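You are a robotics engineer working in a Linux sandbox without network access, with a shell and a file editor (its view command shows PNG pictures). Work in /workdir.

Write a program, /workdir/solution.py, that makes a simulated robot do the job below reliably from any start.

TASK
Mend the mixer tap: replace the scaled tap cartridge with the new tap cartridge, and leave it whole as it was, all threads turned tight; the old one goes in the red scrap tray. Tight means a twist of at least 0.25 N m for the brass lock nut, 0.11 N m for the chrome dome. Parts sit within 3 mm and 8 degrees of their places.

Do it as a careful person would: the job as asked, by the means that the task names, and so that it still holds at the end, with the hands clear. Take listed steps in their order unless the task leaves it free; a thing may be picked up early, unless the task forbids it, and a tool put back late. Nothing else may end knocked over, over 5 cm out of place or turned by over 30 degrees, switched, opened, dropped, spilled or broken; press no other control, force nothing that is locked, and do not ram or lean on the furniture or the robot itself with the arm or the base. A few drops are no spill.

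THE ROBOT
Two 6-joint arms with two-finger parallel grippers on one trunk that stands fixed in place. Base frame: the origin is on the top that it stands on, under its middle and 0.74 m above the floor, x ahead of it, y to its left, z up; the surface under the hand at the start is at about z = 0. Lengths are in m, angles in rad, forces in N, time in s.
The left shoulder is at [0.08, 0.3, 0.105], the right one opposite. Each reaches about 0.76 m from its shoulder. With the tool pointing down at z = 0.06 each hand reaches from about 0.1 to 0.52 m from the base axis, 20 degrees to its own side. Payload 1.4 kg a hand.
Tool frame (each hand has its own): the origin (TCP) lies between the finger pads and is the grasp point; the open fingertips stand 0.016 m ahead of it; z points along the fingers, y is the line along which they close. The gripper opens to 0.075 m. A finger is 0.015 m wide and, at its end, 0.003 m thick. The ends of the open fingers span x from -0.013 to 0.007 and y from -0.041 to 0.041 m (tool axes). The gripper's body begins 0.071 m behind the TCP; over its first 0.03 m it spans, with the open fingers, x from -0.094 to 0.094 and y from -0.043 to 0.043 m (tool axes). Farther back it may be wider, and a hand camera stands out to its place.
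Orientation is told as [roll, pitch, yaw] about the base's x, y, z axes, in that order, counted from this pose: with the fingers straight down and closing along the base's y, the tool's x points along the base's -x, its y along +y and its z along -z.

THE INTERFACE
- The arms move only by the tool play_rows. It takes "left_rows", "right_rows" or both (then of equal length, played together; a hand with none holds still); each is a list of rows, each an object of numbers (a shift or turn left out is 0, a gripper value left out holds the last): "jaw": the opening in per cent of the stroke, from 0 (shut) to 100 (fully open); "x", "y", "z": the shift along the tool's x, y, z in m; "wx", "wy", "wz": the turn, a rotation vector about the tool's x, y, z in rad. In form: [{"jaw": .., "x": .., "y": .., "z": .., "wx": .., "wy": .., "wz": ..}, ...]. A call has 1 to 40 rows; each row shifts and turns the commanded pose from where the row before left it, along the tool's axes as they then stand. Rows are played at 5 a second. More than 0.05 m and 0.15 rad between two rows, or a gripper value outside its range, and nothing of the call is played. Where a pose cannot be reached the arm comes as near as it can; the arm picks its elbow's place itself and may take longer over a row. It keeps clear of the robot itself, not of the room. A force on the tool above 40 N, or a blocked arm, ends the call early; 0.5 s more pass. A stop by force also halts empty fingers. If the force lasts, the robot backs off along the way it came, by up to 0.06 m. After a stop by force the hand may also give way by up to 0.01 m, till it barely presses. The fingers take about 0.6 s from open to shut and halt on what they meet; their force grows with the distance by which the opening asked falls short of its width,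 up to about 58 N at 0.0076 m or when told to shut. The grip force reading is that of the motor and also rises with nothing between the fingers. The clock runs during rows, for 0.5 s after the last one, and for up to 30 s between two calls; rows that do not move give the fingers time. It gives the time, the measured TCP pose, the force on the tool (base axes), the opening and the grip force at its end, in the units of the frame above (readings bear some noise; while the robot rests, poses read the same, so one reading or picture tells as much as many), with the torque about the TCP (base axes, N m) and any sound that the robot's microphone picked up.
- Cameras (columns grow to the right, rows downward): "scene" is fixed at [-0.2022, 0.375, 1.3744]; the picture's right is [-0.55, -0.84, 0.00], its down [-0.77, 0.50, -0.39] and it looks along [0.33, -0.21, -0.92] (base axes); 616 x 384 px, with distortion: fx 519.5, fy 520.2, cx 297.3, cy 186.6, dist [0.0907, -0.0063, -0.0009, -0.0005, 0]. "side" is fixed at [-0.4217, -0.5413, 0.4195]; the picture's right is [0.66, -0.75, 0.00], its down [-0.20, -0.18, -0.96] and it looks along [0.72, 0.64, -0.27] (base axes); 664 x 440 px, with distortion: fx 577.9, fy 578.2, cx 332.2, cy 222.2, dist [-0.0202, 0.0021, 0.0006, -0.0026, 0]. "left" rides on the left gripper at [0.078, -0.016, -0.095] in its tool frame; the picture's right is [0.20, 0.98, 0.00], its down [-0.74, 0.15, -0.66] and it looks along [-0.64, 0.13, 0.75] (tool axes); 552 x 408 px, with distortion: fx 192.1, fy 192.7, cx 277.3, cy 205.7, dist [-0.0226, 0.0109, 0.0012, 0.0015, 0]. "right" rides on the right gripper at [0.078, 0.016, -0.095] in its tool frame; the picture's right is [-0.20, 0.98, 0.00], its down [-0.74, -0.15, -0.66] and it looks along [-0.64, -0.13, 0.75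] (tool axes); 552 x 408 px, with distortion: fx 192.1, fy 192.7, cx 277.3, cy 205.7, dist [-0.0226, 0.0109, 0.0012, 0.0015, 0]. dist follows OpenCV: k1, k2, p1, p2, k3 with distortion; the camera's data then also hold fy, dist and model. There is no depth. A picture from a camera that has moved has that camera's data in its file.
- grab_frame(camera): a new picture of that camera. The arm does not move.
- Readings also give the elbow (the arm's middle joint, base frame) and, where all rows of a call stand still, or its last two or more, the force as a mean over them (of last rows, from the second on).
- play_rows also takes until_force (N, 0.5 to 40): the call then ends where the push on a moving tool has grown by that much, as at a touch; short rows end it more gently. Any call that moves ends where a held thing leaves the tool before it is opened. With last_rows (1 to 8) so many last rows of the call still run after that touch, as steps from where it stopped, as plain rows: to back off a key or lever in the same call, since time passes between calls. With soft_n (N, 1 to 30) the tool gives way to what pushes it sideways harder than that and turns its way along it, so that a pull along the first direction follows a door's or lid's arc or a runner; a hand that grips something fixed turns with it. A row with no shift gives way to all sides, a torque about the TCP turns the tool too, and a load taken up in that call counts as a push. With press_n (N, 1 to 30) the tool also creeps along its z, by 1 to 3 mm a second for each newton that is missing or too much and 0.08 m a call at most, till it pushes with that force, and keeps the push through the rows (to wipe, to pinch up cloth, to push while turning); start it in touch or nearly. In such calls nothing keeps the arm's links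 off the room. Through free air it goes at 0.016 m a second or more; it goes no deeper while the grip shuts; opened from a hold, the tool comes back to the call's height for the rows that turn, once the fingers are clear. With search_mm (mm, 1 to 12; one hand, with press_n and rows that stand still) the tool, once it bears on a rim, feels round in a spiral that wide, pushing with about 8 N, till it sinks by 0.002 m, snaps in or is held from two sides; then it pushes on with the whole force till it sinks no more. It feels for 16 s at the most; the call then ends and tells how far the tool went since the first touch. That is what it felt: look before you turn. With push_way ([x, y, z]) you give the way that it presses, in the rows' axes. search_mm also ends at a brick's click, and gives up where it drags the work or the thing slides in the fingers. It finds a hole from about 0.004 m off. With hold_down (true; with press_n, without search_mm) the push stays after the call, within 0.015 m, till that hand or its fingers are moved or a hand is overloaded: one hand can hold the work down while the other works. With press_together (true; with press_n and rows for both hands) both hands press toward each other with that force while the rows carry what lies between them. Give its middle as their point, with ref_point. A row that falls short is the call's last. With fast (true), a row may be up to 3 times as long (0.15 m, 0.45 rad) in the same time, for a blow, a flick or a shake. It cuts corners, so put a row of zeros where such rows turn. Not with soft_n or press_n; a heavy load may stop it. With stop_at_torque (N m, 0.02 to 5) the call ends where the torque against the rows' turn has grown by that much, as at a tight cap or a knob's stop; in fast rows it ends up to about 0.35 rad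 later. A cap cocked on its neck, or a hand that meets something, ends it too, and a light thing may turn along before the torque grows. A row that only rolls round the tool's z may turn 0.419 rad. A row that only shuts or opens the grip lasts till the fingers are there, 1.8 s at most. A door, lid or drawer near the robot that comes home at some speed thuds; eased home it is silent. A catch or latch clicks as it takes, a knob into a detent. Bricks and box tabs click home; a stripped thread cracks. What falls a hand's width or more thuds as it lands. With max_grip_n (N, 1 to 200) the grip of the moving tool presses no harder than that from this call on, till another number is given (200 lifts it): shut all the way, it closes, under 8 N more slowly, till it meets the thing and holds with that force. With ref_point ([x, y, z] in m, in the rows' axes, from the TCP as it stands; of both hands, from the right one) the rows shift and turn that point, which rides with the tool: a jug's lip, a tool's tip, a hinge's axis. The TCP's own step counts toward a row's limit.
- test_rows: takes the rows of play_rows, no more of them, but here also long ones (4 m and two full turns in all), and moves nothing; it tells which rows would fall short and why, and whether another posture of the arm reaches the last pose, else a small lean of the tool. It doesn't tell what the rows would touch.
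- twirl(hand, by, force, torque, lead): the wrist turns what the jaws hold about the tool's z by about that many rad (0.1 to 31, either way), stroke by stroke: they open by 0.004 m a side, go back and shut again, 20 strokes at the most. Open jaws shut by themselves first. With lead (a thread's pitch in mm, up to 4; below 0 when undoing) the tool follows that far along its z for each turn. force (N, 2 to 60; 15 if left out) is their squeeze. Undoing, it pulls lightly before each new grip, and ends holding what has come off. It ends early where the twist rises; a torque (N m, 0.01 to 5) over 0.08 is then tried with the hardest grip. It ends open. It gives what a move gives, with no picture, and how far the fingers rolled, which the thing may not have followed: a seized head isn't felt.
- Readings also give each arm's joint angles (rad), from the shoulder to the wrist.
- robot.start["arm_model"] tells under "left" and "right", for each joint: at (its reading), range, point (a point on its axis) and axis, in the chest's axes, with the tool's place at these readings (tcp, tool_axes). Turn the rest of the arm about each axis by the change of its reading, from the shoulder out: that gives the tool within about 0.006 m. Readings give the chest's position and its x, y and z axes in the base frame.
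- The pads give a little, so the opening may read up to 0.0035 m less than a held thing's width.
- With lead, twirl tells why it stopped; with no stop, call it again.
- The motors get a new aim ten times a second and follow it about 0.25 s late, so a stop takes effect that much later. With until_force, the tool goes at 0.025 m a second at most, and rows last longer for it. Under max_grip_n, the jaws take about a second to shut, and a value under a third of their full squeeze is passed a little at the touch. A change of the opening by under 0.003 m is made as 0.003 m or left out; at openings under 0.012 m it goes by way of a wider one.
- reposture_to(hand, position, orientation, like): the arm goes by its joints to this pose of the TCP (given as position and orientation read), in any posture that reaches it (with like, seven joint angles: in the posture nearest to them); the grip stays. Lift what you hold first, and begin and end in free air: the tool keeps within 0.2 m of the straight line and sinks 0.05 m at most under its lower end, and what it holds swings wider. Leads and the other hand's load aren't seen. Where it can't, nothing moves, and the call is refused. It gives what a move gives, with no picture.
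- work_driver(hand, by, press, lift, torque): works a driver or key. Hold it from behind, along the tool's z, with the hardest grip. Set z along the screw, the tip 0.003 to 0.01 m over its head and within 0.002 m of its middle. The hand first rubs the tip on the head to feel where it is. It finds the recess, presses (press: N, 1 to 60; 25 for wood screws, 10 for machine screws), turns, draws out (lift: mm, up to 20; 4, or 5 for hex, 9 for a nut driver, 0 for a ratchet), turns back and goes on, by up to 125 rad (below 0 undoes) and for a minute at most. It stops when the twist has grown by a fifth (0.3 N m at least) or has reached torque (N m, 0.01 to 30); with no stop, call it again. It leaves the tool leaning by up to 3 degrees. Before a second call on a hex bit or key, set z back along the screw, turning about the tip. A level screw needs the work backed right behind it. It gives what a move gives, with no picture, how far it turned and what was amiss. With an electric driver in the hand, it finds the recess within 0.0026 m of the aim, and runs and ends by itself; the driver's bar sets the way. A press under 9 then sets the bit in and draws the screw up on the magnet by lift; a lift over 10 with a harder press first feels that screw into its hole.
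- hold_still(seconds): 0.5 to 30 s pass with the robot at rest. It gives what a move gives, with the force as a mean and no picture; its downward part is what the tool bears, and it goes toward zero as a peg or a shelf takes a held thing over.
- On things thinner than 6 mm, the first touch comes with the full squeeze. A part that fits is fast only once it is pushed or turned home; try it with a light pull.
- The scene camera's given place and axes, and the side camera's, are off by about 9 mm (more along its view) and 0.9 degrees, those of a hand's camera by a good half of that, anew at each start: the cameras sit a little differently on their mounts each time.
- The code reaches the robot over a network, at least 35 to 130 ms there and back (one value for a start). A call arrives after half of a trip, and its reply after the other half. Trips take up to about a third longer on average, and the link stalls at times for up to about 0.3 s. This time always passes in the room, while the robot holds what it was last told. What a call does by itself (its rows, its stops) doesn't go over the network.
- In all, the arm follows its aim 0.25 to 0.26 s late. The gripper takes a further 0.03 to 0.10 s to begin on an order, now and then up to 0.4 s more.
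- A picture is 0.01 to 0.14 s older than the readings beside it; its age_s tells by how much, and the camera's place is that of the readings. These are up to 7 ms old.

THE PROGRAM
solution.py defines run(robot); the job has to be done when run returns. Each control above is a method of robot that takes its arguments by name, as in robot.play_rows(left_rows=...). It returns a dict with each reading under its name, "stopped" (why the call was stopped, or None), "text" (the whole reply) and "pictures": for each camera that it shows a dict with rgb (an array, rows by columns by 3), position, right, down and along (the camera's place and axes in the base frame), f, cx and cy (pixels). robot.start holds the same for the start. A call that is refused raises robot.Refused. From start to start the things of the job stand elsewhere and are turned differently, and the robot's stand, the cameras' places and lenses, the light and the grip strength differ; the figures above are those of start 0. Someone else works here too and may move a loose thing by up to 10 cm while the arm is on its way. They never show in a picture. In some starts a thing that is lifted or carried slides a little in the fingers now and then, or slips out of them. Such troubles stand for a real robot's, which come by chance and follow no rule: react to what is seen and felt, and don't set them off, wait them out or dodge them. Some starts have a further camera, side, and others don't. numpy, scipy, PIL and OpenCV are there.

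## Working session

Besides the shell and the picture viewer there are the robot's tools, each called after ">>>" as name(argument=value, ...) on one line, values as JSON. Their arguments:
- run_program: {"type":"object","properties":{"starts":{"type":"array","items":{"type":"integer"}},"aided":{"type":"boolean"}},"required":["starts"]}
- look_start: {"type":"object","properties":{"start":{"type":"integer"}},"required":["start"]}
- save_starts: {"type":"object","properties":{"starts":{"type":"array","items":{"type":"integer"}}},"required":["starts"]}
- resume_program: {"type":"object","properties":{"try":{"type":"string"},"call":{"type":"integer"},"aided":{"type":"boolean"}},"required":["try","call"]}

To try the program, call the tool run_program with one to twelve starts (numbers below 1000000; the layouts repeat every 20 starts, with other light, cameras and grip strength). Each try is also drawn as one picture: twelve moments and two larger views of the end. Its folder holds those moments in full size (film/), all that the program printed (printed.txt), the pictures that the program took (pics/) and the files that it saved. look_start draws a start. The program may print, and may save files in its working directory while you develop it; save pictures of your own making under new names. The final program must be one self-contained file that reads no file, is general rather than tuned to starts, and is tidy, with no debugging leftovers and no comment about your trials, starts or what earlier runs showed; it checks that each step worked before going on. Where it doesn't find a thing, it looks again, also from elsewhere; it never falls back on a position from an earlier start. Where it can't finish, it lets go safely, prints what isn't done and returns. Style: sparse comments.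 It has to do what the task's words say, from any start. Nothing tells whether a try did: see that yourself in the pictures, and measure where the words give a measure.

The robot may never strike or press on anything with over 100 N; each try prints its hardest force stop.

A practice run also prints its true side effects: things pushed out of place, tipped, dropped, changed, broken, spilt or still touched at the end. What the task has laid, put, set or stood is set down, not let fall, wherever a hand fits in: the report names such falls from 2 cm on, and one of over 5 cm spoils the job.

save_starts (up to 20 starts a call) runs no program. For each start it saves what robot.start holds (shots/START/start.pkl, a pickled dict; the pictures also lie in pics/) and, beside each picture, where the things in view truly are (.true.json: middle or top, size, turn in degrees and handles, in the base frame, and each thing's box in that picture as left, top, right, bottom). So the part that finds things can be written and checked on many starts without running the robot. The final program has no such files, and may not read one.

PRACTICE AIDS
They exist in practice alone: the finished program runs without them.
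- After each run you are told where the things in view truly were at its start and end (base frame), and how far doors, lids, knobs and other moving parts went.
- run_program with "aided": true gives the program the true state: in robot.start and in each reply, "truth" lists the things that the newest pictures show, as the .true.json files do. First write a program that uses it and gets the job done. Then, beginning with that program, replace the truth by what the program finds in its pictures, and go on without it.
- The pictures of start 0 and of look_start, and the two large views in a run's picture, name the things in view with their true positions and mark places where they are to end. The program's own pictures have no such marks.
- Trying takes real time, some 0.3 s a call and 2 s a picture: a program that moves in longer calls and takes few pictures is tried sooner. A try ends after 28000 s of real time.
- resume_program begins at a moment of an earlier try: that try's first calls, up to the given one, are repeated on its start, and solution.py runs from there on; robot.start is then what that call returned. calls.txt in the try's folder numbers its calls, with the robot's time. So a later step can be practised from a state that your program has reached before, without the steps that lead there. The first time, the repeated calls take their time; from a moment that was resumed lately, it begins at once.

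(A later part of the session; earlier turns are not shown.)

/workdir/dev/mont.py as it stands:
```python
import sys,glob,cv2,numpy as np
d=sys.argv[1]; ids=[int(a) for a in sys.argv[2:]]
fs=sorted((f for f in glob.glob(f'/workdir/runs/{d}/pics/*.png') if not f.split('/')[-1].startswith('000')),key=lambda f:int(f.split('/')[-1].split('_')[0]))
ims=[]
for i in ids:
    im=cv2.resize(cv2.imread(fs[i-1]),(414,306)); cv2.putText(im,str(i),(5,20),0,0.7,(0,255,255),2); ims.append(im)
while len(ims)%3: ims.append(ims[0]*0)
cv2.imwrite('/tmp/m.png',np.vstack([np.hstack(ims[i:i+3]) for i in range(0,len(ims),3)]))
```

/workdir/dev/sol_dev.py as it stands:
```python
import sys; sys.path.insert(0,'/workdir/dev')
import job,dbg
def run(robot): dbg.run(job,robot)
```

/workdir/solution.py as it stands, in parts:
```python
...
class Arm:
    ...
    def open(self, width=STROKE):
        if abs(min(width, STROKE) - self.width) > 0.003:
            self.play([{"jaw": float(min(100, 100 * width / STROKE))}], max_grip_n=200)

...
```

View /tmp/m.png

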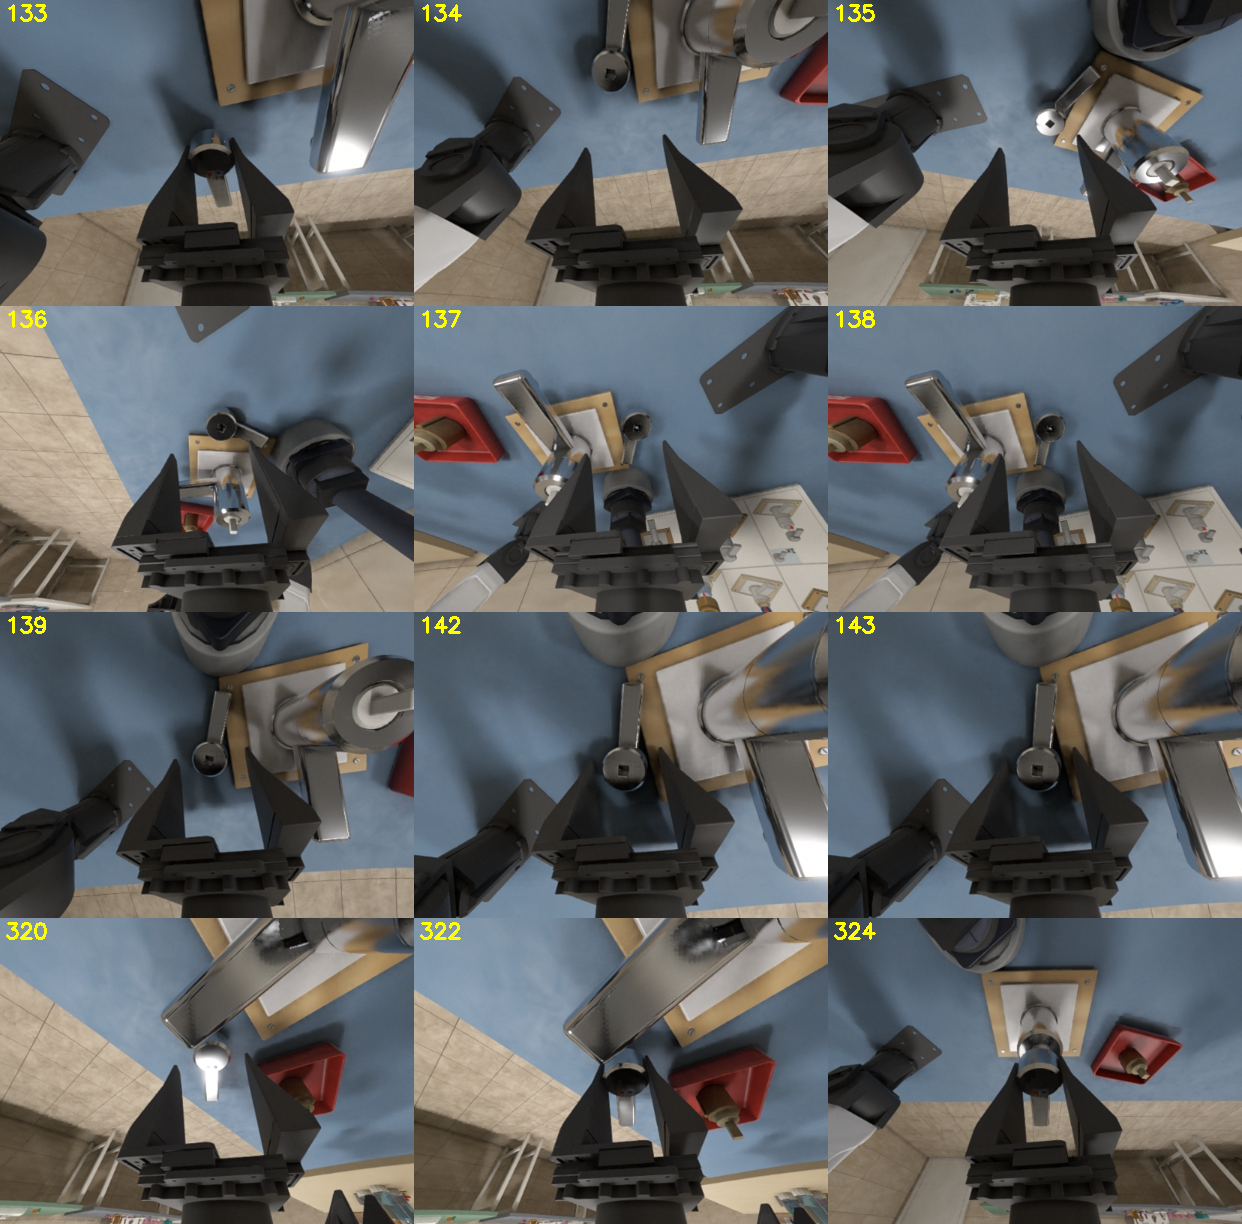

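```bash
cd /workdir; python dev/mont.py 049_start1003 144 145 146 147 148 149 150 151 152 153 154 155
```

```text
(no output)
```

View /tmp/m.png

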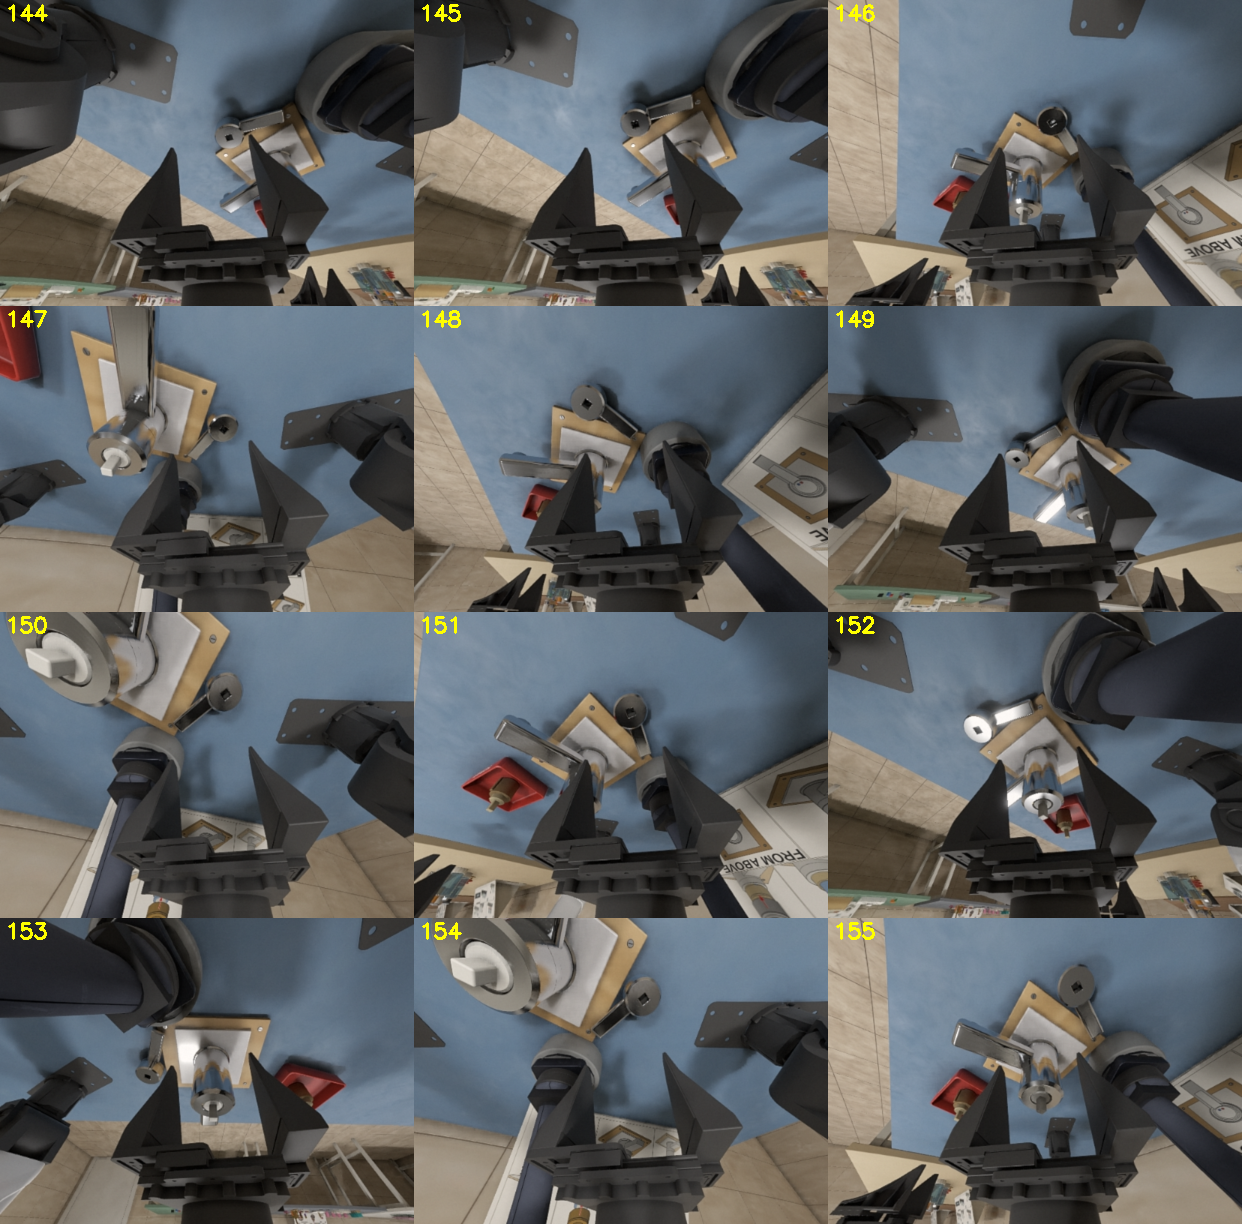

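```bash
cd /workdir; cat dev/res; cat dev/dbg.py; cat dev/lg; cat dev/so; sed -n 640,692p runs/049_start1003/calls.txt | tr '\n' ';'
```

```text
#!/bin/bash
# usage: res run_start call 'python code using j'
f=$(ls /workdir/runs/$1/job_$(printf %04d $2)_*.pk | head -1)
cat > /workdir/solution.py <<X
import sys; sys.path.insert(0,'/workdir/dev')
import job,dbg
from job import *
from dbg import log
def run(robot):
    j=dbg.restore(job,robot,'$f')
    def go():
        ${3:-dbg.rest(j)}
    dbg.guarded(go)
X
echo $f
"""dev-only logging hooks"""
import pickle,os,numpy as np,cv2,time,sys,functools,traceback
S={'n':0,'calls':0,'truth':{},'pic':None,'all':{},'depth':0,'clock':0}
STRESS={}
class Cut(BaseException): pass
def log(*a):
    with open('log.txt','a') as f: print(*[np.round(x,4).tolist() if isinstance(x,(np.ndarray,float,np.floating)) else x for x in a],file=f)
def desc(T): return 'None' if T is None else f"p{(T[:3,3]*1000).round(1).tolist()} tilt{np.degrees(np.arcsin(np.clip(T[:2,2],-1,1))).round(1).tolist()}{'^' if T[2,2]>.5 else '>' if T[2,2]>-.5 else ''} yaw{np.degrees(np.arctan2(-T[0,1],T[1,1])):.1f}"
def note(r):
    S['truth']={t['name']:t for t in r.get('truth',[]) if 'centre' in t}
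    if 'B' not in S and 'chrome dome' in S['truth']:
        d=S['truth']['chrome dome'];B=np.eye(4);a=np.radians(d['yaw']-90);B[:2,:2]=[[np.cos(a),-np.sin(a)],[np.sin(a),np.cos(a)]];B[:2,3]=d['centre'][:2];S['B']=B
    for k,t in S['truth'].items():
        o=S['all'].get(k);S['all'][k]=t
        if o and o['foot_top_z'][0]<0.01 and t['foot_top_z'][0]<0.01 and np.linalg.norm(np.subtract(o['centre'],t['centre'])[:2])>0.006: log(S['calls'],'!!MOVED',k,o['centre'],t['centre'],o['yaw'],t['yaw'],t['tilt'])
class Spy:
    def __init__(s,robot): s._r=robot;s.start=robot.start;s.Refused=robot.Refused
    def __getattr__(s,name):
        if name.startswith('_'): raise AttributeError(name)
        def f(**k):
            S['calls']+=1;j=S.get('job')
            if STRESS and (S['calls']>1100 or time.process_time()>420 or any(t['foot_top_z'][0]<-.2 for t in S['all'].values())): log(S['calls'],'!!CUT');raise Cut
            if STRESS and name=='play_rows' and j and j.held and not j.held.fast and 'travel' in who() and S.get('drops',0)<STRESS['most'] and any(n in j.held.name for n in STRESS['parts']) and np.random.rand()<STRESS['p']:
                key=j.arm.side+'_rows';rows=k[key];i=np.random.randint(min(len(rows),STRESS['rows']));S['drops']=S.get('drops',0)+1
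                rows=rows[:i]+[dict(rows[i],jaw=min(100,(j.arm.width+.012)/.00075))]+rows[i+1:i+2]
                s._r.play_rows(**{key:rows});S['calls']+=1;r=s._r.play_rows(**{key:[{'jaw':0},{}]});S['calls']+=2;s._r.hold_still(seconds=3);note(s._r.grab_frame(camera='scene'));log(S['calls'],'!!FELL',desc(j.arm.tool()),i,true_pose(j.held.name));r['stopped']='drop';r['text']+='\nDROP the held thing left the tool';return r
            try: r=getattr(s._r,name)(**k)
            except s.Refused as e: log(S['calls'],'!!REFUSED',name,str(e)[:200]);raise
            S['clock']=r.get('clock',S['clock'])
            if name=='grab_frame': S['pic']=r['pictures'][k['camera']];note(r)
            if name=='test_rows' and 'short' in r['text']: log(S['calls'],'!test',r['text'][:200])
            return r
        return f
    def __getstate__(s): return {}
    def __setstate__(s,d): pass
def true_pose(name):
    t=[t for k,t in S['truth'].items() if name.split()[0 if 'cartridge' in name else -1] in k]
    if not t or 'B' not in S: return 'unseen'
    t=t[0];B=S['B'];p=(np.array(t['centre'])-B[:3,3])@B[:3,:3];yaw=np.radians(t['yaw']-90)-np.arctan2(B[1,0],B[0,0]);c=0 if t['tilt']>30 else 0.0285 if 'lever' in name else 0.0015 if 'cartridge' in name else 0
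    return f"true[{(p[0]-c*np.cos(yaw))*1000:.1f} {(p[1]-c*np.sin(yaw))*1000:.1f} {t['foot_top_z'][0]*1000:.0f}] tilt{t['tilt']} yaw{(np.degrees(yaw)+180)%360-180:.0f}"
def who():
    f=sys._getframe(2);n=[]
    while f and len(n)<2:
        if f.f_code.co_name not in ('move','w','play','look','<genexpr>','<listcomp>','trv','<lambda>'): n.append(f.f_code.co_name)
        f=f.f_back
    return '/'.join(n[::-1])
def hook(m):
    Arm,Job=m.Arm,m.Job;play,look=Arm.play,Arm.look
    def p(s,rows,**o):
        ok=play(s,rows,**o);r=s.reply
        log(S['calls'],who(),f"t{r['clock']}",desc(s.tool()),'off',((s.aim-s.tool())[:3,3]*1000).round(1),'F',s.force,'Mz',s.moment[2],'w',s.width,'g',r[s.side+'_grasp_force']);return ok
    take=Arm.take
    def t(s,r):
        take(s,r);extra=[l[:160] for l in r['text'].split('\n') if not l.startswith(('left_','right_','chest','clock')) and 'joints allow' not in l]
        if extra and S['calls']: log(S['calls'],'!!TEXT',*extra)
    def l(s,*a,**k):
        old=s.tool();v=look(s,*a,**k);n=f"{S['calls']:04d}";j=S.get('job')
        pickle.dump(dict(pic=S['pic'],C=v.pose,M=s.mount,T=s.tool(),w=s.width,truth=S['truth'],B=S.get('B'),read=s.read,who=who(),board=v.board,held=j and j.held and (j.held.name,j.held.hold),poses=j and {t.name:t.pose for t in j.plan.things},base=s.base()),open(f'my_{n}.pkl','wb'))
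        log(S['calls'],who(),'LOOK',v.board,desc(s.tool()),'shift',((s.tool()-old)[:3,3]*1000).round(1));return v
    Arm.play,Arm.look,Arm.take=p,l,t
    def wrap(name,after=None,enter=False):
        if not hasattr(Job,name): return
        f=getattr(Job,name)
        def w(s,*a,**k):
            S['job']=s;nm=[getattr(x,'name',None) for x in a if hasattr(x,'name')]
            if enter:
                log(S['calls'],f"== {name}",*nm,f"t{S['clock']} cpu{time.process_time():.0f}");pickle.dump((dict(S,pic=None,job=None),s),open(f"job_{S['calls']:04d}_{name}.pk",'wb'))
            r=f(s,*a,**k)
            if after: log(S['calls'],'->',name,*nm,*after(s,a,r))
            return r
        setattr(Job,name,w)
    Job.score=0.
    Job.note=lambda s,e:log(S['calls'],'!!SETBACK',e)
    for n in ('attempt','pull_out','park','unscrew','scrap','press_in','screw_on','fetch','offer','give_up'): wrap(n,enter=True)
    wrap('hunt',lambda s,a,r:(desc(a[0].pose),true_pose(a[0].name)),True)
    wrap('study',lambda s,a,r:(round(float(r[0]),2),desc(r[1]),true_pose(a[0].name)))
    wrap('suspects',lambda s,a,r:[(round(float(x),2),(p*1000).round().tolist()) for x,p in r[:4]])
    wrap('sight',lambda s,a,r:(r,round(float(s.score),2),desc(a[0].pose),true_pose(a[0].name)))
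    wrap('check_hold',lambda s,a,r:(s.held.name,r,round(float(s.score),2),'hold',desc(s.held.hold),'at',desc(s.arm.tool()@s.held.hold),true_pose(s.held.name)))
    wrap('find_rib',lambda s,a,r:(r,np.array(getattr(s,'shares',[]),float),desc(a[0].pose),true_pose(a[0].name)))
    wrap('sink',lambda s,a,r:(s.held.name,r))
    wrap('seated',lambda s,a,r:(r,np.array(s.score,float),true_pose(a[0].name)))
    wrap('sight_tray',lambda s,a,r:(desc(r),true_pose('tray')))
    wrap('tray_filled',lambda s,a,r:(r,s.score,true_pose('scaled cartridge')))
    wrap('sweep',lambda s,a,r:(np.degrees(r).round(),))
    wrap('approach',lambda s,a,r:(r[0].width,r[0].play,np.degrees(r[0][5:8]).round(),r[1]) if r else ('none',))
    wrap('pick',lambda s,a,r:(r,))
    tr=Job.travel
    def trv(s,*a,**k):
        t0=time.process_time();r=tr(s,*a,**k)
        if not r or time.process_time()-t0>3: log(S['calls'],'!travel',r,desc(a[0]),round(time.process_time()-t0,1))
        return r
    Job.travel=trv
def guarded(f,*a):
    try: f(*a)
    except Cut: pass
    except Exception: log('!!CRASH',traceback.format_exc());raise
    finally: log(S['calls'],'== END',f"t{S['clock']} cpu{time.process_time():.0f}")
def run(m,robot):
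    hook(m);note(robot.start);guarded(m.run,Spy(robot));ending(robot)
def restore(m,robot,f):
    hook(m);s,j=pickle.load(open(f,'rb'));S.update(s);j.robot=j.arm.robot=Spy(robot);S['job']=j;return j

def rest(j,stop=99):
    import job
    for i in range(j.done,min(stop,len(job.STEPS))): j.done=i;j.attempt(job.STEPS[i][1])
def ending(robot):
    robot.hold_still(seconds=1.5);note(robot.grab_frame(camera='scene'))
    for n in ('lever','dome','lock nut','scaled cartridge','new cartridge'): log('== FINAL',n,true_pose(n))
#!/bin/bash
# usage: lg run_start [grep-pattern] [width]
f=/workdir/runs/$1/log.txt
sed 's/ cartridge//g; s/; the commanded pose.*//; s/ (right hand)//; s/ (left hand)//; s/, / /g; s/\.0\b//g' $f | grep -E -e "${2:-.}" | cut -c1-${3:-200}
#!/bin/bash
for d in /workdir/runs/$1_*; do r=$(basename $d); echo "--- $r $(grep '== END' $d/log.txt)"; /workdir/dev/lg $r 'SETBACK|CRASH|REFUSED|stopped in|FELL|CUT|-> hunt|pick .* False|crack|approach.*(none|0.013)' 220 | sed 's/ out of the fingers//; s/\(FELL p[^]]*]\) tilt.*yaw[-0-9.]* \([0-9] \)/\1 \2/; s/ p\[[^]]*\] tilt\[.*true/ true/; s/!!TEXT.*stopped in/stop/' | awk '{k=$0; sub(/^[0-9]+ /,"",k); if (c[k]++<1) print}' | cut -c1-100 | head -${2:-16}; done
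640 1040.5 s grab_frame;641 1040.8 s test_rows;642 1043.1 s play_rows;643 1043.9 s reposture_to;644 1045.0 s play_rows;645 1045.2 s test_rows;646 1046.8 s play_rows;647 1046.8 s grab_frame;648 1062.6 s test_rows;649 1064.9 s play_rows;650 1065.0 s grab_frame;651 1066.5 s test_rows;652 1069.5 s play_rows;653 1069.5 s grab_frame;654 1071.6 s test_rows;655 1074.5 s play_rows;656 1074.6 s grab_frame;657 1077.3 s test_rows;658 1078.5 s play_rows;659 1078.5 s grab_frame;660 1079.9 s play_rows;661 1080.0 s test_rows;662 1088.6 s play_rows;663 1089.8 s play_rows;664 1089.8 s grab_frame;665 1090.7 s play_rows;666 1090.7 s grab_frame;667 1092.0 s play_rows;668 1092.1 s grab_frame;669 1092.9 s play_rows;670 1093.7 s play_rows;671 1094.4 s play_rows;672 1095.2 s play_rows;673 1096.0 s play_rows;674 1096.0 s grab_frame;675 1096.9 s play_rows;676 1097.7 s play_rows;677 1098.4 s play_rows;678 1099.2 s play_rows;679 1100.0 s play_rows;680 1100.0 s grab_frame;681 1101.0 s play_rows;682 1101.7 s play_rows;683 1102.5 s play_rows;684 1103.2 s play_rows;685 1104.0 s play_rows;686 1105.2 s play_rows;687 1106.1 s play_rows;688 1106.3 s test_rows;689 1110.2 s play_rows;690 1110.3 s grab_frame;691 1123.0 s test_rows;692 1124.3 s play_rows;
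```

```bash
cd /workdir; cp dev/sol_dev.py solution.py; python dev/mont.py 049_start1016 $(python - <<'E'
L=[l.split() for l in open('/workdir/runs/049_start1016/calls.txt')]
n=0;o=[]
for l in L:
    n+=l[-1]=='grab_frame'
    if l[-1]=='reposture_to': o+=[n,n+1,n+2]
print(*o)
E
); cp /tmp/m.png /tmp/m1.png; python dev/mont.py 049_start1014 $(python - <<'E'
L=[l.split() for l in open('/workdir/runs/049_start1014/calls.txt')]
n=0;o=[]
for l in L:
    n+=l[-1]=='grab_frame'
    if l[-1]=='reposture_to': o+=[n,n+1,n+2]
print(*o)
E
); python -c "
import cv2,numpy as np
cv2.imwrite('/tmp/m.png',np.vstack([cv2.imread('/tmp/m1.png'),cv2.imread('/tmp/m.png')]))"
```

```text
(no output)
```

View /tmp/m.png

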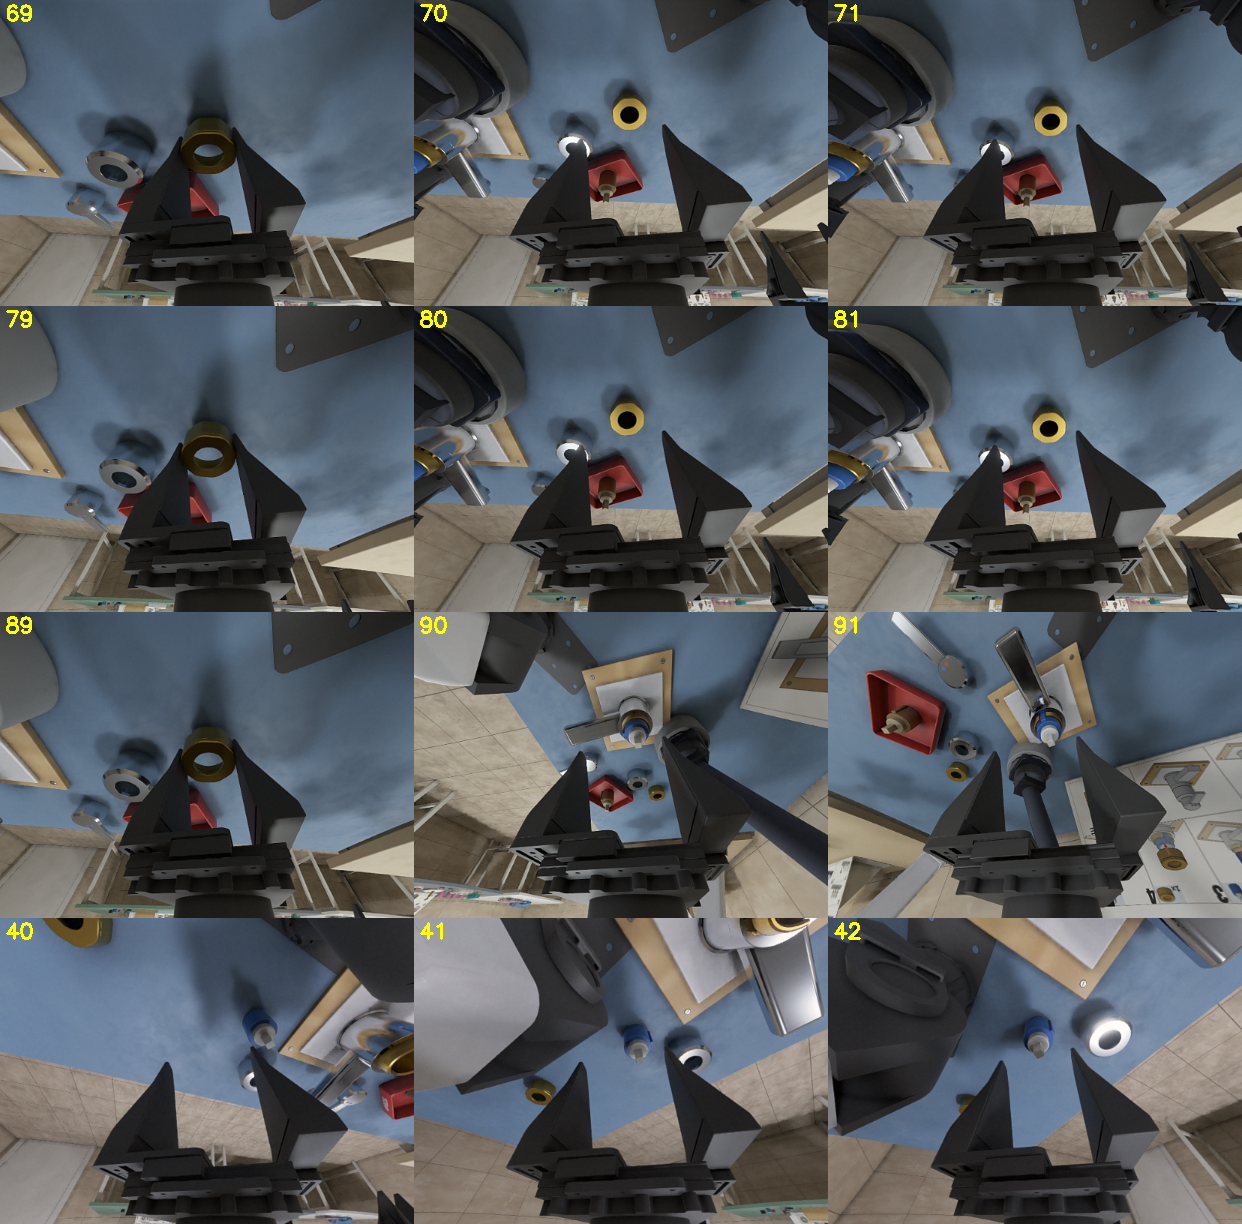

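```bash
cd /workdir; for n in $(grep reposture runs/049_start1016/calls.txt | cut -d' ' -f1); do sed -n "$((n-10)),$((n+6))p" runs/049_start1016/calls.txt | tr '\n' ';'; echo; done
```

```text
333 464.8 s play_rows;334 464.8 s grab_frame;335 466.0 s play_rows;336 466.8 s play_rows;337 466.8 s grab_frame;338 468.9 s play_rows;339 469.8 s play_rows;340 469.9 s grab_frame;341 470.8 s test_rows;342 474.1 s play_rows;343 474.9 s reposture_to;344 476.0 s play_rows;345 476.2 s test_rows;346 477.7 s play_rows;347 477.8 s grab_frame;348 481.0 s test_rows;349 482.4 s play_rows;
367 504.9 s grab_frame;368 505.8 s play_rows;369 506.8 s play_rows;370 507.5 s play_rows;371 507.6 s grab_frame;372 509.4 s play_rows;373 510.4 s play_rows;374 510.4 s grab_frame;375 511.4 s test_rows;376 514.3 s play_rows;377 515.1 s reposture_to;378 516.2 s play_rows;379 516.4 s test_rows;380 518.0 s play_rows;381 518.1 s grab_frame;382 521.0 s test_rows;383 522.3 s play_rows;
402 546.1 s play_rows;403 546.1 s grab_frame;404 547.0 s play_rows;405 547.0 s grab_frame;406 547.8 s play_rows;407 549.6 s play_rows;408 550.5 s play_rows;409 550.6 s grab_frame;410 551.5 s test_rows;411 552.8 s play_rows;412 553.6 s reposture_to;413 553.9 s test_rows;414 562.5 s play_rows;415 565.4 s play_rows;416 566.6 s play_rows;417 566.7 s test_rows;418 568.2 s play_rows;
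```

>>> run_program(starts=[1016,1003,1014], aided=true)

```text
start 1016: the program ran to its end; ended at 838 s after 645 calls; force stops 0; side effects: none; picture: runs/050_start1016/film.png
truly, at the start (base frame, m): new tap cartridge middle [0.074, 0.144, 0.032], turned -130.0 degrees; chrome dome middle [0.033, -0.111, 0.085], turned 59.0 degrees; tap lever middle [0.058, -0.126, 0.117], turned 59.0 degrees; red scrap tray top [0.243, 0.03, 0.004], turned -91.0 degrees; red scrap tray middle [0.243, 0.03, 0.014], turned 89.0 degrees
truly, at the end (base frame, m): new tap cartridge middle [0.034, -0.112, 0.088], turned 58.0 degrees; chrome dome middle [0.033, -0.111, 0.085], turned 136.0 degrees; tap lever middle [0.058, -0.126, 0.117], turned 60.0 degrees; scaled tap cartridge middle [0.246, 0.028, 0.036], turned 29.0 degrees; red scrap tray top [0.244, 0.03, 0.004], turned -91.0 degrees; red scrap tray middle [0.244, 0.03, 0.014], turned 89.0 degrees

start 1003: the program ran to its end; ended at 709 s after 493 calls; force stops 0; side effects: none; picture: runs/050_start1003/film.png
truly, at the start (base frame, m): new tap cartridge middle [0.074, 0.13, 0.032], turned 8.0 degrees; chrome dome middle [0.138, -0.005, 0.085], turned 59.0 degrees; tap lever middle [0.162, -0.02, 0.117], turned 59.0 degrees; red scrap tray top [0.287, 0.112, 0.004], turned -135.0 degrees; red scrap tray middle [0.287, 0.112, 0.014], turned 45.0 degrees
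truly, at the end (base frame, m): new tap cartridge middle [0.139, -0.006, 0.088], turned 59.0 degrees; chrome dome middle [0.138, -0.005, 0.085], turned 110.0 degrees; tap lever middle [0.162, -0.02, 0.117], turned 58.0 degrees; scaled tap cartridge middle [0.287, 0.115, 0.036], turned 75.0 degrees; red scrap tray top [0.287, 0.112, 0.004], turned -135.0 degrees; red scrap tray middle [0.287, 0.112, 0.014], turned 45.0 degrees

start 1014: the program ran to its end; ended at 705 s after 506 calls; force stops 0; side effects: none; picture: runs/050_start1014/film.png
truly, at the start (base frame, m): new tap cartridge middle [0.023, -0.168, 0.032], turned -54.0 degrees; chrome dome middle [0.127, -0.148, 0.085], turned 94.0 degrees; tap lever middle [0.156, -0.146, 0.117], turned 94.0 degrees; red scrap tray top [0.161, 0.089, 0.004], turned -114.0 degrees; red scrap tray middle [0.161, 0.089, 0.014], turned 66.0 degrees
truly, at the end (base frame, m): new tap cartridge middle [0.129, -0.148, 0.088], turned 95.0 degrees; chrome dome middle [0.127, -0.148, 0.085], turned -149.0 degrees; tap lever middle [0.156, -0.146, 0.117], turned 95.0 degrees; scaled tap cartridge middle [0.156, 0.092, 0.036], turned 155.0 degrees; red scrap tray top [0.161, 0.089, 0.004], turned -114.0 degrees; red scrap tray middle [0.161, 0.089, 0.014], turned 66.0 degrees
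```

```bash
cd /workdir; for s in 1016 1003 1014; do echo "## $s"; dev/lg 050_start$s '!|-> hunt|== attempt' 230 | head -40; done
```

```text
## 1016
0 == attempt t0 cpu2
9 == attempt t20.3 cpu3
23 !!TEXT heard: pop
33 == attempt t52.6 cpu4
117 == attempt t170.5 cpu7
235 == attempt t334.3 cpu10
261 == attempt t367.2 cpu11
340 == attempt t461.9 cpu16
491 == attempt t646.3 cpu21
608 == attempt t795.4 cpu24
636 !!TEXT heard: snap
640 == attempt t829.8 cpu25
## 1003
0 == attempt t0 cpu2
9 == attempt t18.9 cpu4
26 !!TEXT heard: pop
36 == attempt t48.2 cpu5
74 == attempt t133.6 cpu6
140 == attempt t256.3 cpu8
165 == attempt t286.4 cpu9
231 == attempt t352.4 cpu12
342 == attempt t503 cpu14
346 !!MOVED chrome dome [0.063 -0.107 0.017] [0.107 -0.162 0.017] -57 -57 0
359 -> hunt dome p[51.8 -152.1 0] tilt[0 0]^ yaw8.6 true[54.3 -150.5 0] tilt0 yaw-116
442 == attempt t651.2 cpu26
484 !!TEXT heard: snap
488 == attempt t701.4 cpu28
## 1014
0 == attempt t0 cpu2
9 == attempt t22.2 cpu3
20 !!TEXT heard: pop
30 == attempt t48.6 cpu4
69 == attempt t124.8 cpu6
125 == attempt t247.6 cpu8
153 == attempt t286.8 cpu9
165 !test right hand would fall short: row 15 (row 15: the arm would meet the robot's body; short by 0.005 m and 0 rad; no clear posture reaches the last pose from here)
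165 !travel False p[-105.9 -11 64.7] tilt[0 0] yaw32.1 0
166 !test right hand would fall short: row 9 (row 9: the arm would meet the robot's body; short by 0.005 m and 0 rad; no clear posture reaches the last pose from here; it does with the tool turned by [-0.017,
166 !travel False p[-104.5 -11.3 64.7] tilt[0 0] yaw122.1 0
167 !test right hand would fall short: row 15 (row 15: the arm would meet the robot's body; short by 0.005 m and 0 rad; no clear posture reaches the last pose from here)
167 !travel False p[-105.9 -11 64.7] tilt[0 0] yaw32.1 0
168 !test right hand would fall short: row 9 (row 9: the arm would meet the robot's body; short by 0.005 m and 0 rad; no clear posture reaches the last pose from here; it does with the tool turned by [-0.017,
168 !travel False p[-104.5 -11.3 64.7] tilt[0 0] yaw122.1 0
170 !test right hand would fall short: row 11 12 13 14 (row 11: the arm would meet the robot's body; short by 0.044 m and 0 rad; no clear posture reaches the last pose from here)
170 !travel False p[-106.4 -13.1 28.2] tilt[0 0] yaw62.1 0
171 !test right hand would fall short: row 12 13 14 15 (row 12: the arm would meet the robot's body; short by 0.045 m and 0 rad; no clear posture reaches the last pose from here)
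171 !travel False p[-106.7 -13.7 27.8] tilt[2.9 5.6] yaw62.1 0
172 !test right hand would fall short: row 11 12 13 14 (row 11: the arm would meet the robot's body; short by 0.042 m and 0 rad; no clear posture reaches the last pose from here)
172 !travel False p[-106.1 -12.5 28.5] tilt[-2.9 -5.6] yaw62.1 0
173 !test right hand would fall short: row 16 17 18 19 (row 16: the arm would meet the robot's body; short by 0.042 m and 0 rad; no clear posture reaches the last pose from here)
173 !travel False p[-108.1 -12.4 27.8] tilt[5.3 3.3] yaw32.1 0
246 == attempt t381.7 cpu14
372 == attempt t547.1 cpu17
461 == attempt t657.2 cpu20
497 !!TEXT heard: snap
501 == attempt t697.8 cpu22
```

```bash
cd /workdir; cat > solution.py <<'E'
def run(robot):
    print(robot.start["text"])
    r=robot.grab_frame(camera="right"); r=robot.grab_frame(camera="scene")
    print([(t['name'],t.get('centre'),t.get('tilt')) for t in r.get('truth',[]) if 'centre' in t])
E
grep -h "left the\|leaves\|slip" runs/04[3-8]_*/log.txt runs/03[5-9]_*/log.txt | grep -v "DROP" | cut -c1-170 | sed 's/^[0-9]* //; s/row [0-9]* of [0-9]*/row/' | sort | uniq -c | sort -rn | head -20
```

```text
     23 !!SETBACK the lock nut slipped out of the fingers
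     21 !!SETBACK the new cartridge slipped out of the fingers
     19 !!SETBACK the lever slipped out of the fingers
     16 !!SETBACK the dome slipped out of the fingers
     15 !!SETBACK the scaled cartridge slipped out of the fingers
      6 !!TEXT stopped in row 1 (right hand): the held thing left the tool; the commanded pose is now the measured one
      4 !!TEXT stopped in row 8 (right hand): the held thing left the tool; the commanded pose is now the measured one
      4 !!TEXT stopped in row 6 (right hand): the held thing left the tool; the commanded pose is now the measured one
      2 !!TEXT stopped in row 4 (right hand): the held thing left the tool; the commanded pose is now the measured one
      1 !!TEXT stopped in row 7 (right hand): the held thing left the tool; the commanded pose is now the measured one
      1 !!TEXT stopped in row 5 (right hand): the held thing left the tool; the commanded pose is now the measured one
      1 !!TEXT stopped in row 5 (left hand): the held thing left the tool; the commanded pose is now the measured one
      1 !!TEXT stopped in row 13 (right hand): the held thing left the tool; the commanded pose is now the measured one
      1 !!TEXT heard: thud stopped in row 9 (right hand): the held thing left the tool; the commanded pose is now the measured one
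      1 !!TEXT heard: thud stopped in row 4 (right hand): the held thing left the tool; the commanded pose is now the measured one
      1 !!TEXT heard: thud stopped in row 4 (left hand): the held thing left the tool; the commanded pose is now the measured one
      1 !!TEXT heard: thud stopped in row 13 (right hand): the held thing left the tool; the commanded pose is now the measured one
```

>>> resume_program(try="049_start1016", call=342, aided=true)

```text
start 1016: the program ran to its end; ended at 474 s after 2 calls; force stops 0; side effects: none; picture: runs/051_start1016/film.png
truly, at the start (base frame, m): new tap cartridge middle [0.074, 0.144, 0.032], turned -130.0 degrees; chrome dome middle [0.033, -0.111, 0.085], turned 59.0 degrees; tap lever middle [0.058, -0.126, 0.117], turned 59.0 degrees; red scrap tray top [0.243, 0.03, 0.004], turned -91.0 degrees; red scrap tray middle [0.243, 0.03, 0.014], turned 89.0 degrees
truly, at the end (base frame, m): new tap cartridge middle [0.034, -0.112, 0.088], turned 58.0 degrees; brass lock nut middle [0.132, 0.131, 0.012], turned -159.0 degrees; chrome dome middle [0.139, 0.034, 0.017], turned 68.0 degrees; tap lever middle [0.213, -0.1, 0.014], turned 71.0 degrees; scaled tap cartridge middle [0.246, 0.028, 0.036], turned 29.0 degrees; red scrap tray top [0.243, 0.03, 0.004], turned -91.0 degrees; red scrap tray middle [0.243, 0.03, 0.014], turned 89.0 degrees
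clock: 474.1
left_position: [0.3962, 0.2951, 0.1212]
left_orientation: [-0.005, 0.008, 0.0]
left_force: [-0.1, -0.5, -0.6]
left_moment: [0.04, 0.02, -0.04]
left_grip_width: 0.075
left_grasp_force: 0.0
left_joint angles: [0.01, 0.433, 0.0, 1.314, 1.405, 1.566, 0.01]
left_elbow: [0.191, 0.2991, 0.3449]
right_position: [0.1372, 0.1401, 0.1303]
right_orientation: [0.079, 0.012, -0.201]
right_force: [0.9, 2.5, 0.3]
right_moment: [-0.03, 0.01, 0.0]
right_grip_width: 0.0
right_grasp_force: 0.0
right_joint angles: [1.292, 0.668, 0.0, 0.911, 1.484, 1.552, 1.494]
right_elbow: [0.111, -0.1229, 0.312]
right joints allow a turn about the tool's z of: [0.524, -0.175]
chest position: [0.0, 0.0, 0.105]
chest axes: [[1.0, 0.0, 0.0], [0.0, 1.0, 0.0], [0.0, 0.0, 1.0]]
stopped in row 11 (right hand): the held thing left the tool; the commanded pose is now the measured one
[('new tap cartridge', [0.034, -0.112, 0.088], 0), ('brass lock nut', [0.132, 0.131, 0.012], 0), ('chrome dome', [0.139, 0.034, 0.017], 0), ('tap lever', [0.213, -0.1, 0.014], 0), ('scaled tap cartridge', [0.246, 0.028, 0.036], 0), ('red scrap tray', [0.243, 0.03, 0.014], 0)]
```

>>> resume_program(try="049_start1016", call=411, aided=true)

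```text
start 1016: the program ran to its end; ended at 566 s after 2 calls; force stops 0; side effects: ut tap nut is still touched; picture: runs/052_start1016/film.png
truly, at the start (base frame, m): new tap cartridge middle [0.074, 0.144, 0.032], turned -130.0 degrees; chrome dome middle [0.033, -0.111, 0.085], turned 59.0 degrees; tap lever middle [0.058, -0.126, 0.117], turned 59.0 degrees; red scrap tray top [0.243, 0.03, 0.004], turned -91.0 degrees; red scrap tray middle [0.243, 0.03, 0.014], turned 89.0 degrees
truly, at the end (base frame, m): new tap cartridge middle [0.034, -0.112, 0.088], turned 58.0 degrees; brass lock nut middle [0.138, -0.063, 0.175], turned -85.0 degrees; chrome dome middle [0.139, 0.034, 0.017], turned 68.0 degrees; tap lever middle [0.213, -0.1, 0.014], turned 71.0 degrees; scaled tap cartridge middle [0.246, 0.028, 0.036], turned 29.0 degrees; red scrap tray top [0.243, 0.03, 0.004], turned -91.0 degrees; red scrap tray middle [0.243, 0.03, 0.014], turned 89.0 degrees
clock: 565.9
left_position: [0.3962, 0.295, 0.1212]
left_orientation: [-0.005, 0.008, 0.0]
left_force: [-0.3, -0.5, -0.7]
left_moment: [0.04, 0.02, -0.04]
left_grip_width: 0.075
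left_grasp_force: 0.0
left_joint angles: [0.01, 0.433, 0.0, 1.314, 1.405, 1.566, 0.01]
left_elbow: [0.191, 0.2991, 0.3449]
right_position: [0.1191, -0.0499, 0.1863]
right_orientation: [-0.373, -0.386, 1.183]
right_force: [0.4, 0.3, -0.9]
right_moment: [-0.04, 0.04, -0.02]
right_grip_width: 0.0469
right_grasp_force: 39.0
right_joint angles: [1.585, -0.096, 0.0, 1.702, 1.33, 2.063, 0.424]
right_elbow: [0.06, -0.3049, 0.368]
right joints allow a turn about the tool's z of: [1.745, -2.618]
chest position: [0.0, 0.0, 0.105]
chest axes: [[1.0, 0.0, 0.0], [0.0, 1.0, 0.0], [0.0, 0.0, 1.0]]
[('new tap cartridge', [0.034, -0.112, 0.088], 0), ('brass lock nut', [0.138, -0.063, 0.175], 31), ('chrome dome', [0.139, 0.034, 0.017], 0), ('tap lever', [0.213, -0.1, 0.014], 0), ('scaled tap cartridge', [0.246, 0.028, 0.036], 0), ('red scrap tray', [0.243, 0.03, 0.014], 0)]
```

```bash
cd /workdir; dev/res 050_start1003 442 'j.arm.take(robot.start); j.arm.regain(); j.lose(j.lever, j.arm.tool()[:3,3]); log(robot.start["text"]); dbg.rest(j)'; cat solution.py; grep -n "done" dev/job.py | head
```

```text
/workdir/runs/050_start1003/job_0442_attempt.pk
import sys; sys.path.insert(0,'/workdir/dev')
import job,dbg
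from job import *
from dbg import log
def run(robot):
    j=dbg.restore(job,robot,'/workdir/runs/050_start1003/job_0442_attempt.pk')
    def go():
        j.arm.take(robot.start); j.arm.regain(); j.lose(j.lever, j.arm.tool()[:3,3]); log(robot.start["text"]); dbg.rest(j)
    dbg.guarded(go)
296:    job, done = None, 0
300:            job.done = done  #DEV
302:            done += 1
304:        print(f"Stopped because {trouble}. Not done: {'; '.join(name for name, _ in STEPS[done:])}.")
```

>>> resume_program(try="049_start1003", call=644, aided=true)

```text
start 1003: the program ran to its end; ended at 6833 s after 2094 calls; force stops 0; side effects: none; picture: runs/053_start1003/film.png
truly, at the start (base frame, m): new tap cartridge middle [0.074, 0.13, 0.032], turned 8.0 degrees; chrome dome middle [0.138, -0.005, 0.085], turned 59.0 degrees; tap lever middle [0.162, -0.02, 0.117], turned 59.0 degrees; red scrap tray top [0.287, 0.112, 0.004], turned -135.0 degrees; red scrap tray middle [0.287, 0.112, 0.014], turned 45.0 degrees
truly, at the end (base frame, m): new tap cartridge middle [0.139, -0.006, 0.088], turned 59.0 degrees; chrome dome middle [0.138, -0.005, 0.085], turned 64.0 degrees; tap lever middle [0.163, -0.019, 0.117], turned 61.0 degrees; scaled tap cartridge middle [0.283, 0.104, 0.036], turned 45.0 degrees; red scrap tray top [0.282, 0.104, 0.004], turned -137.0 degrees; red scrap tray middle [0.282, 0.104, 0.014], turned 43.0 degrees
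```

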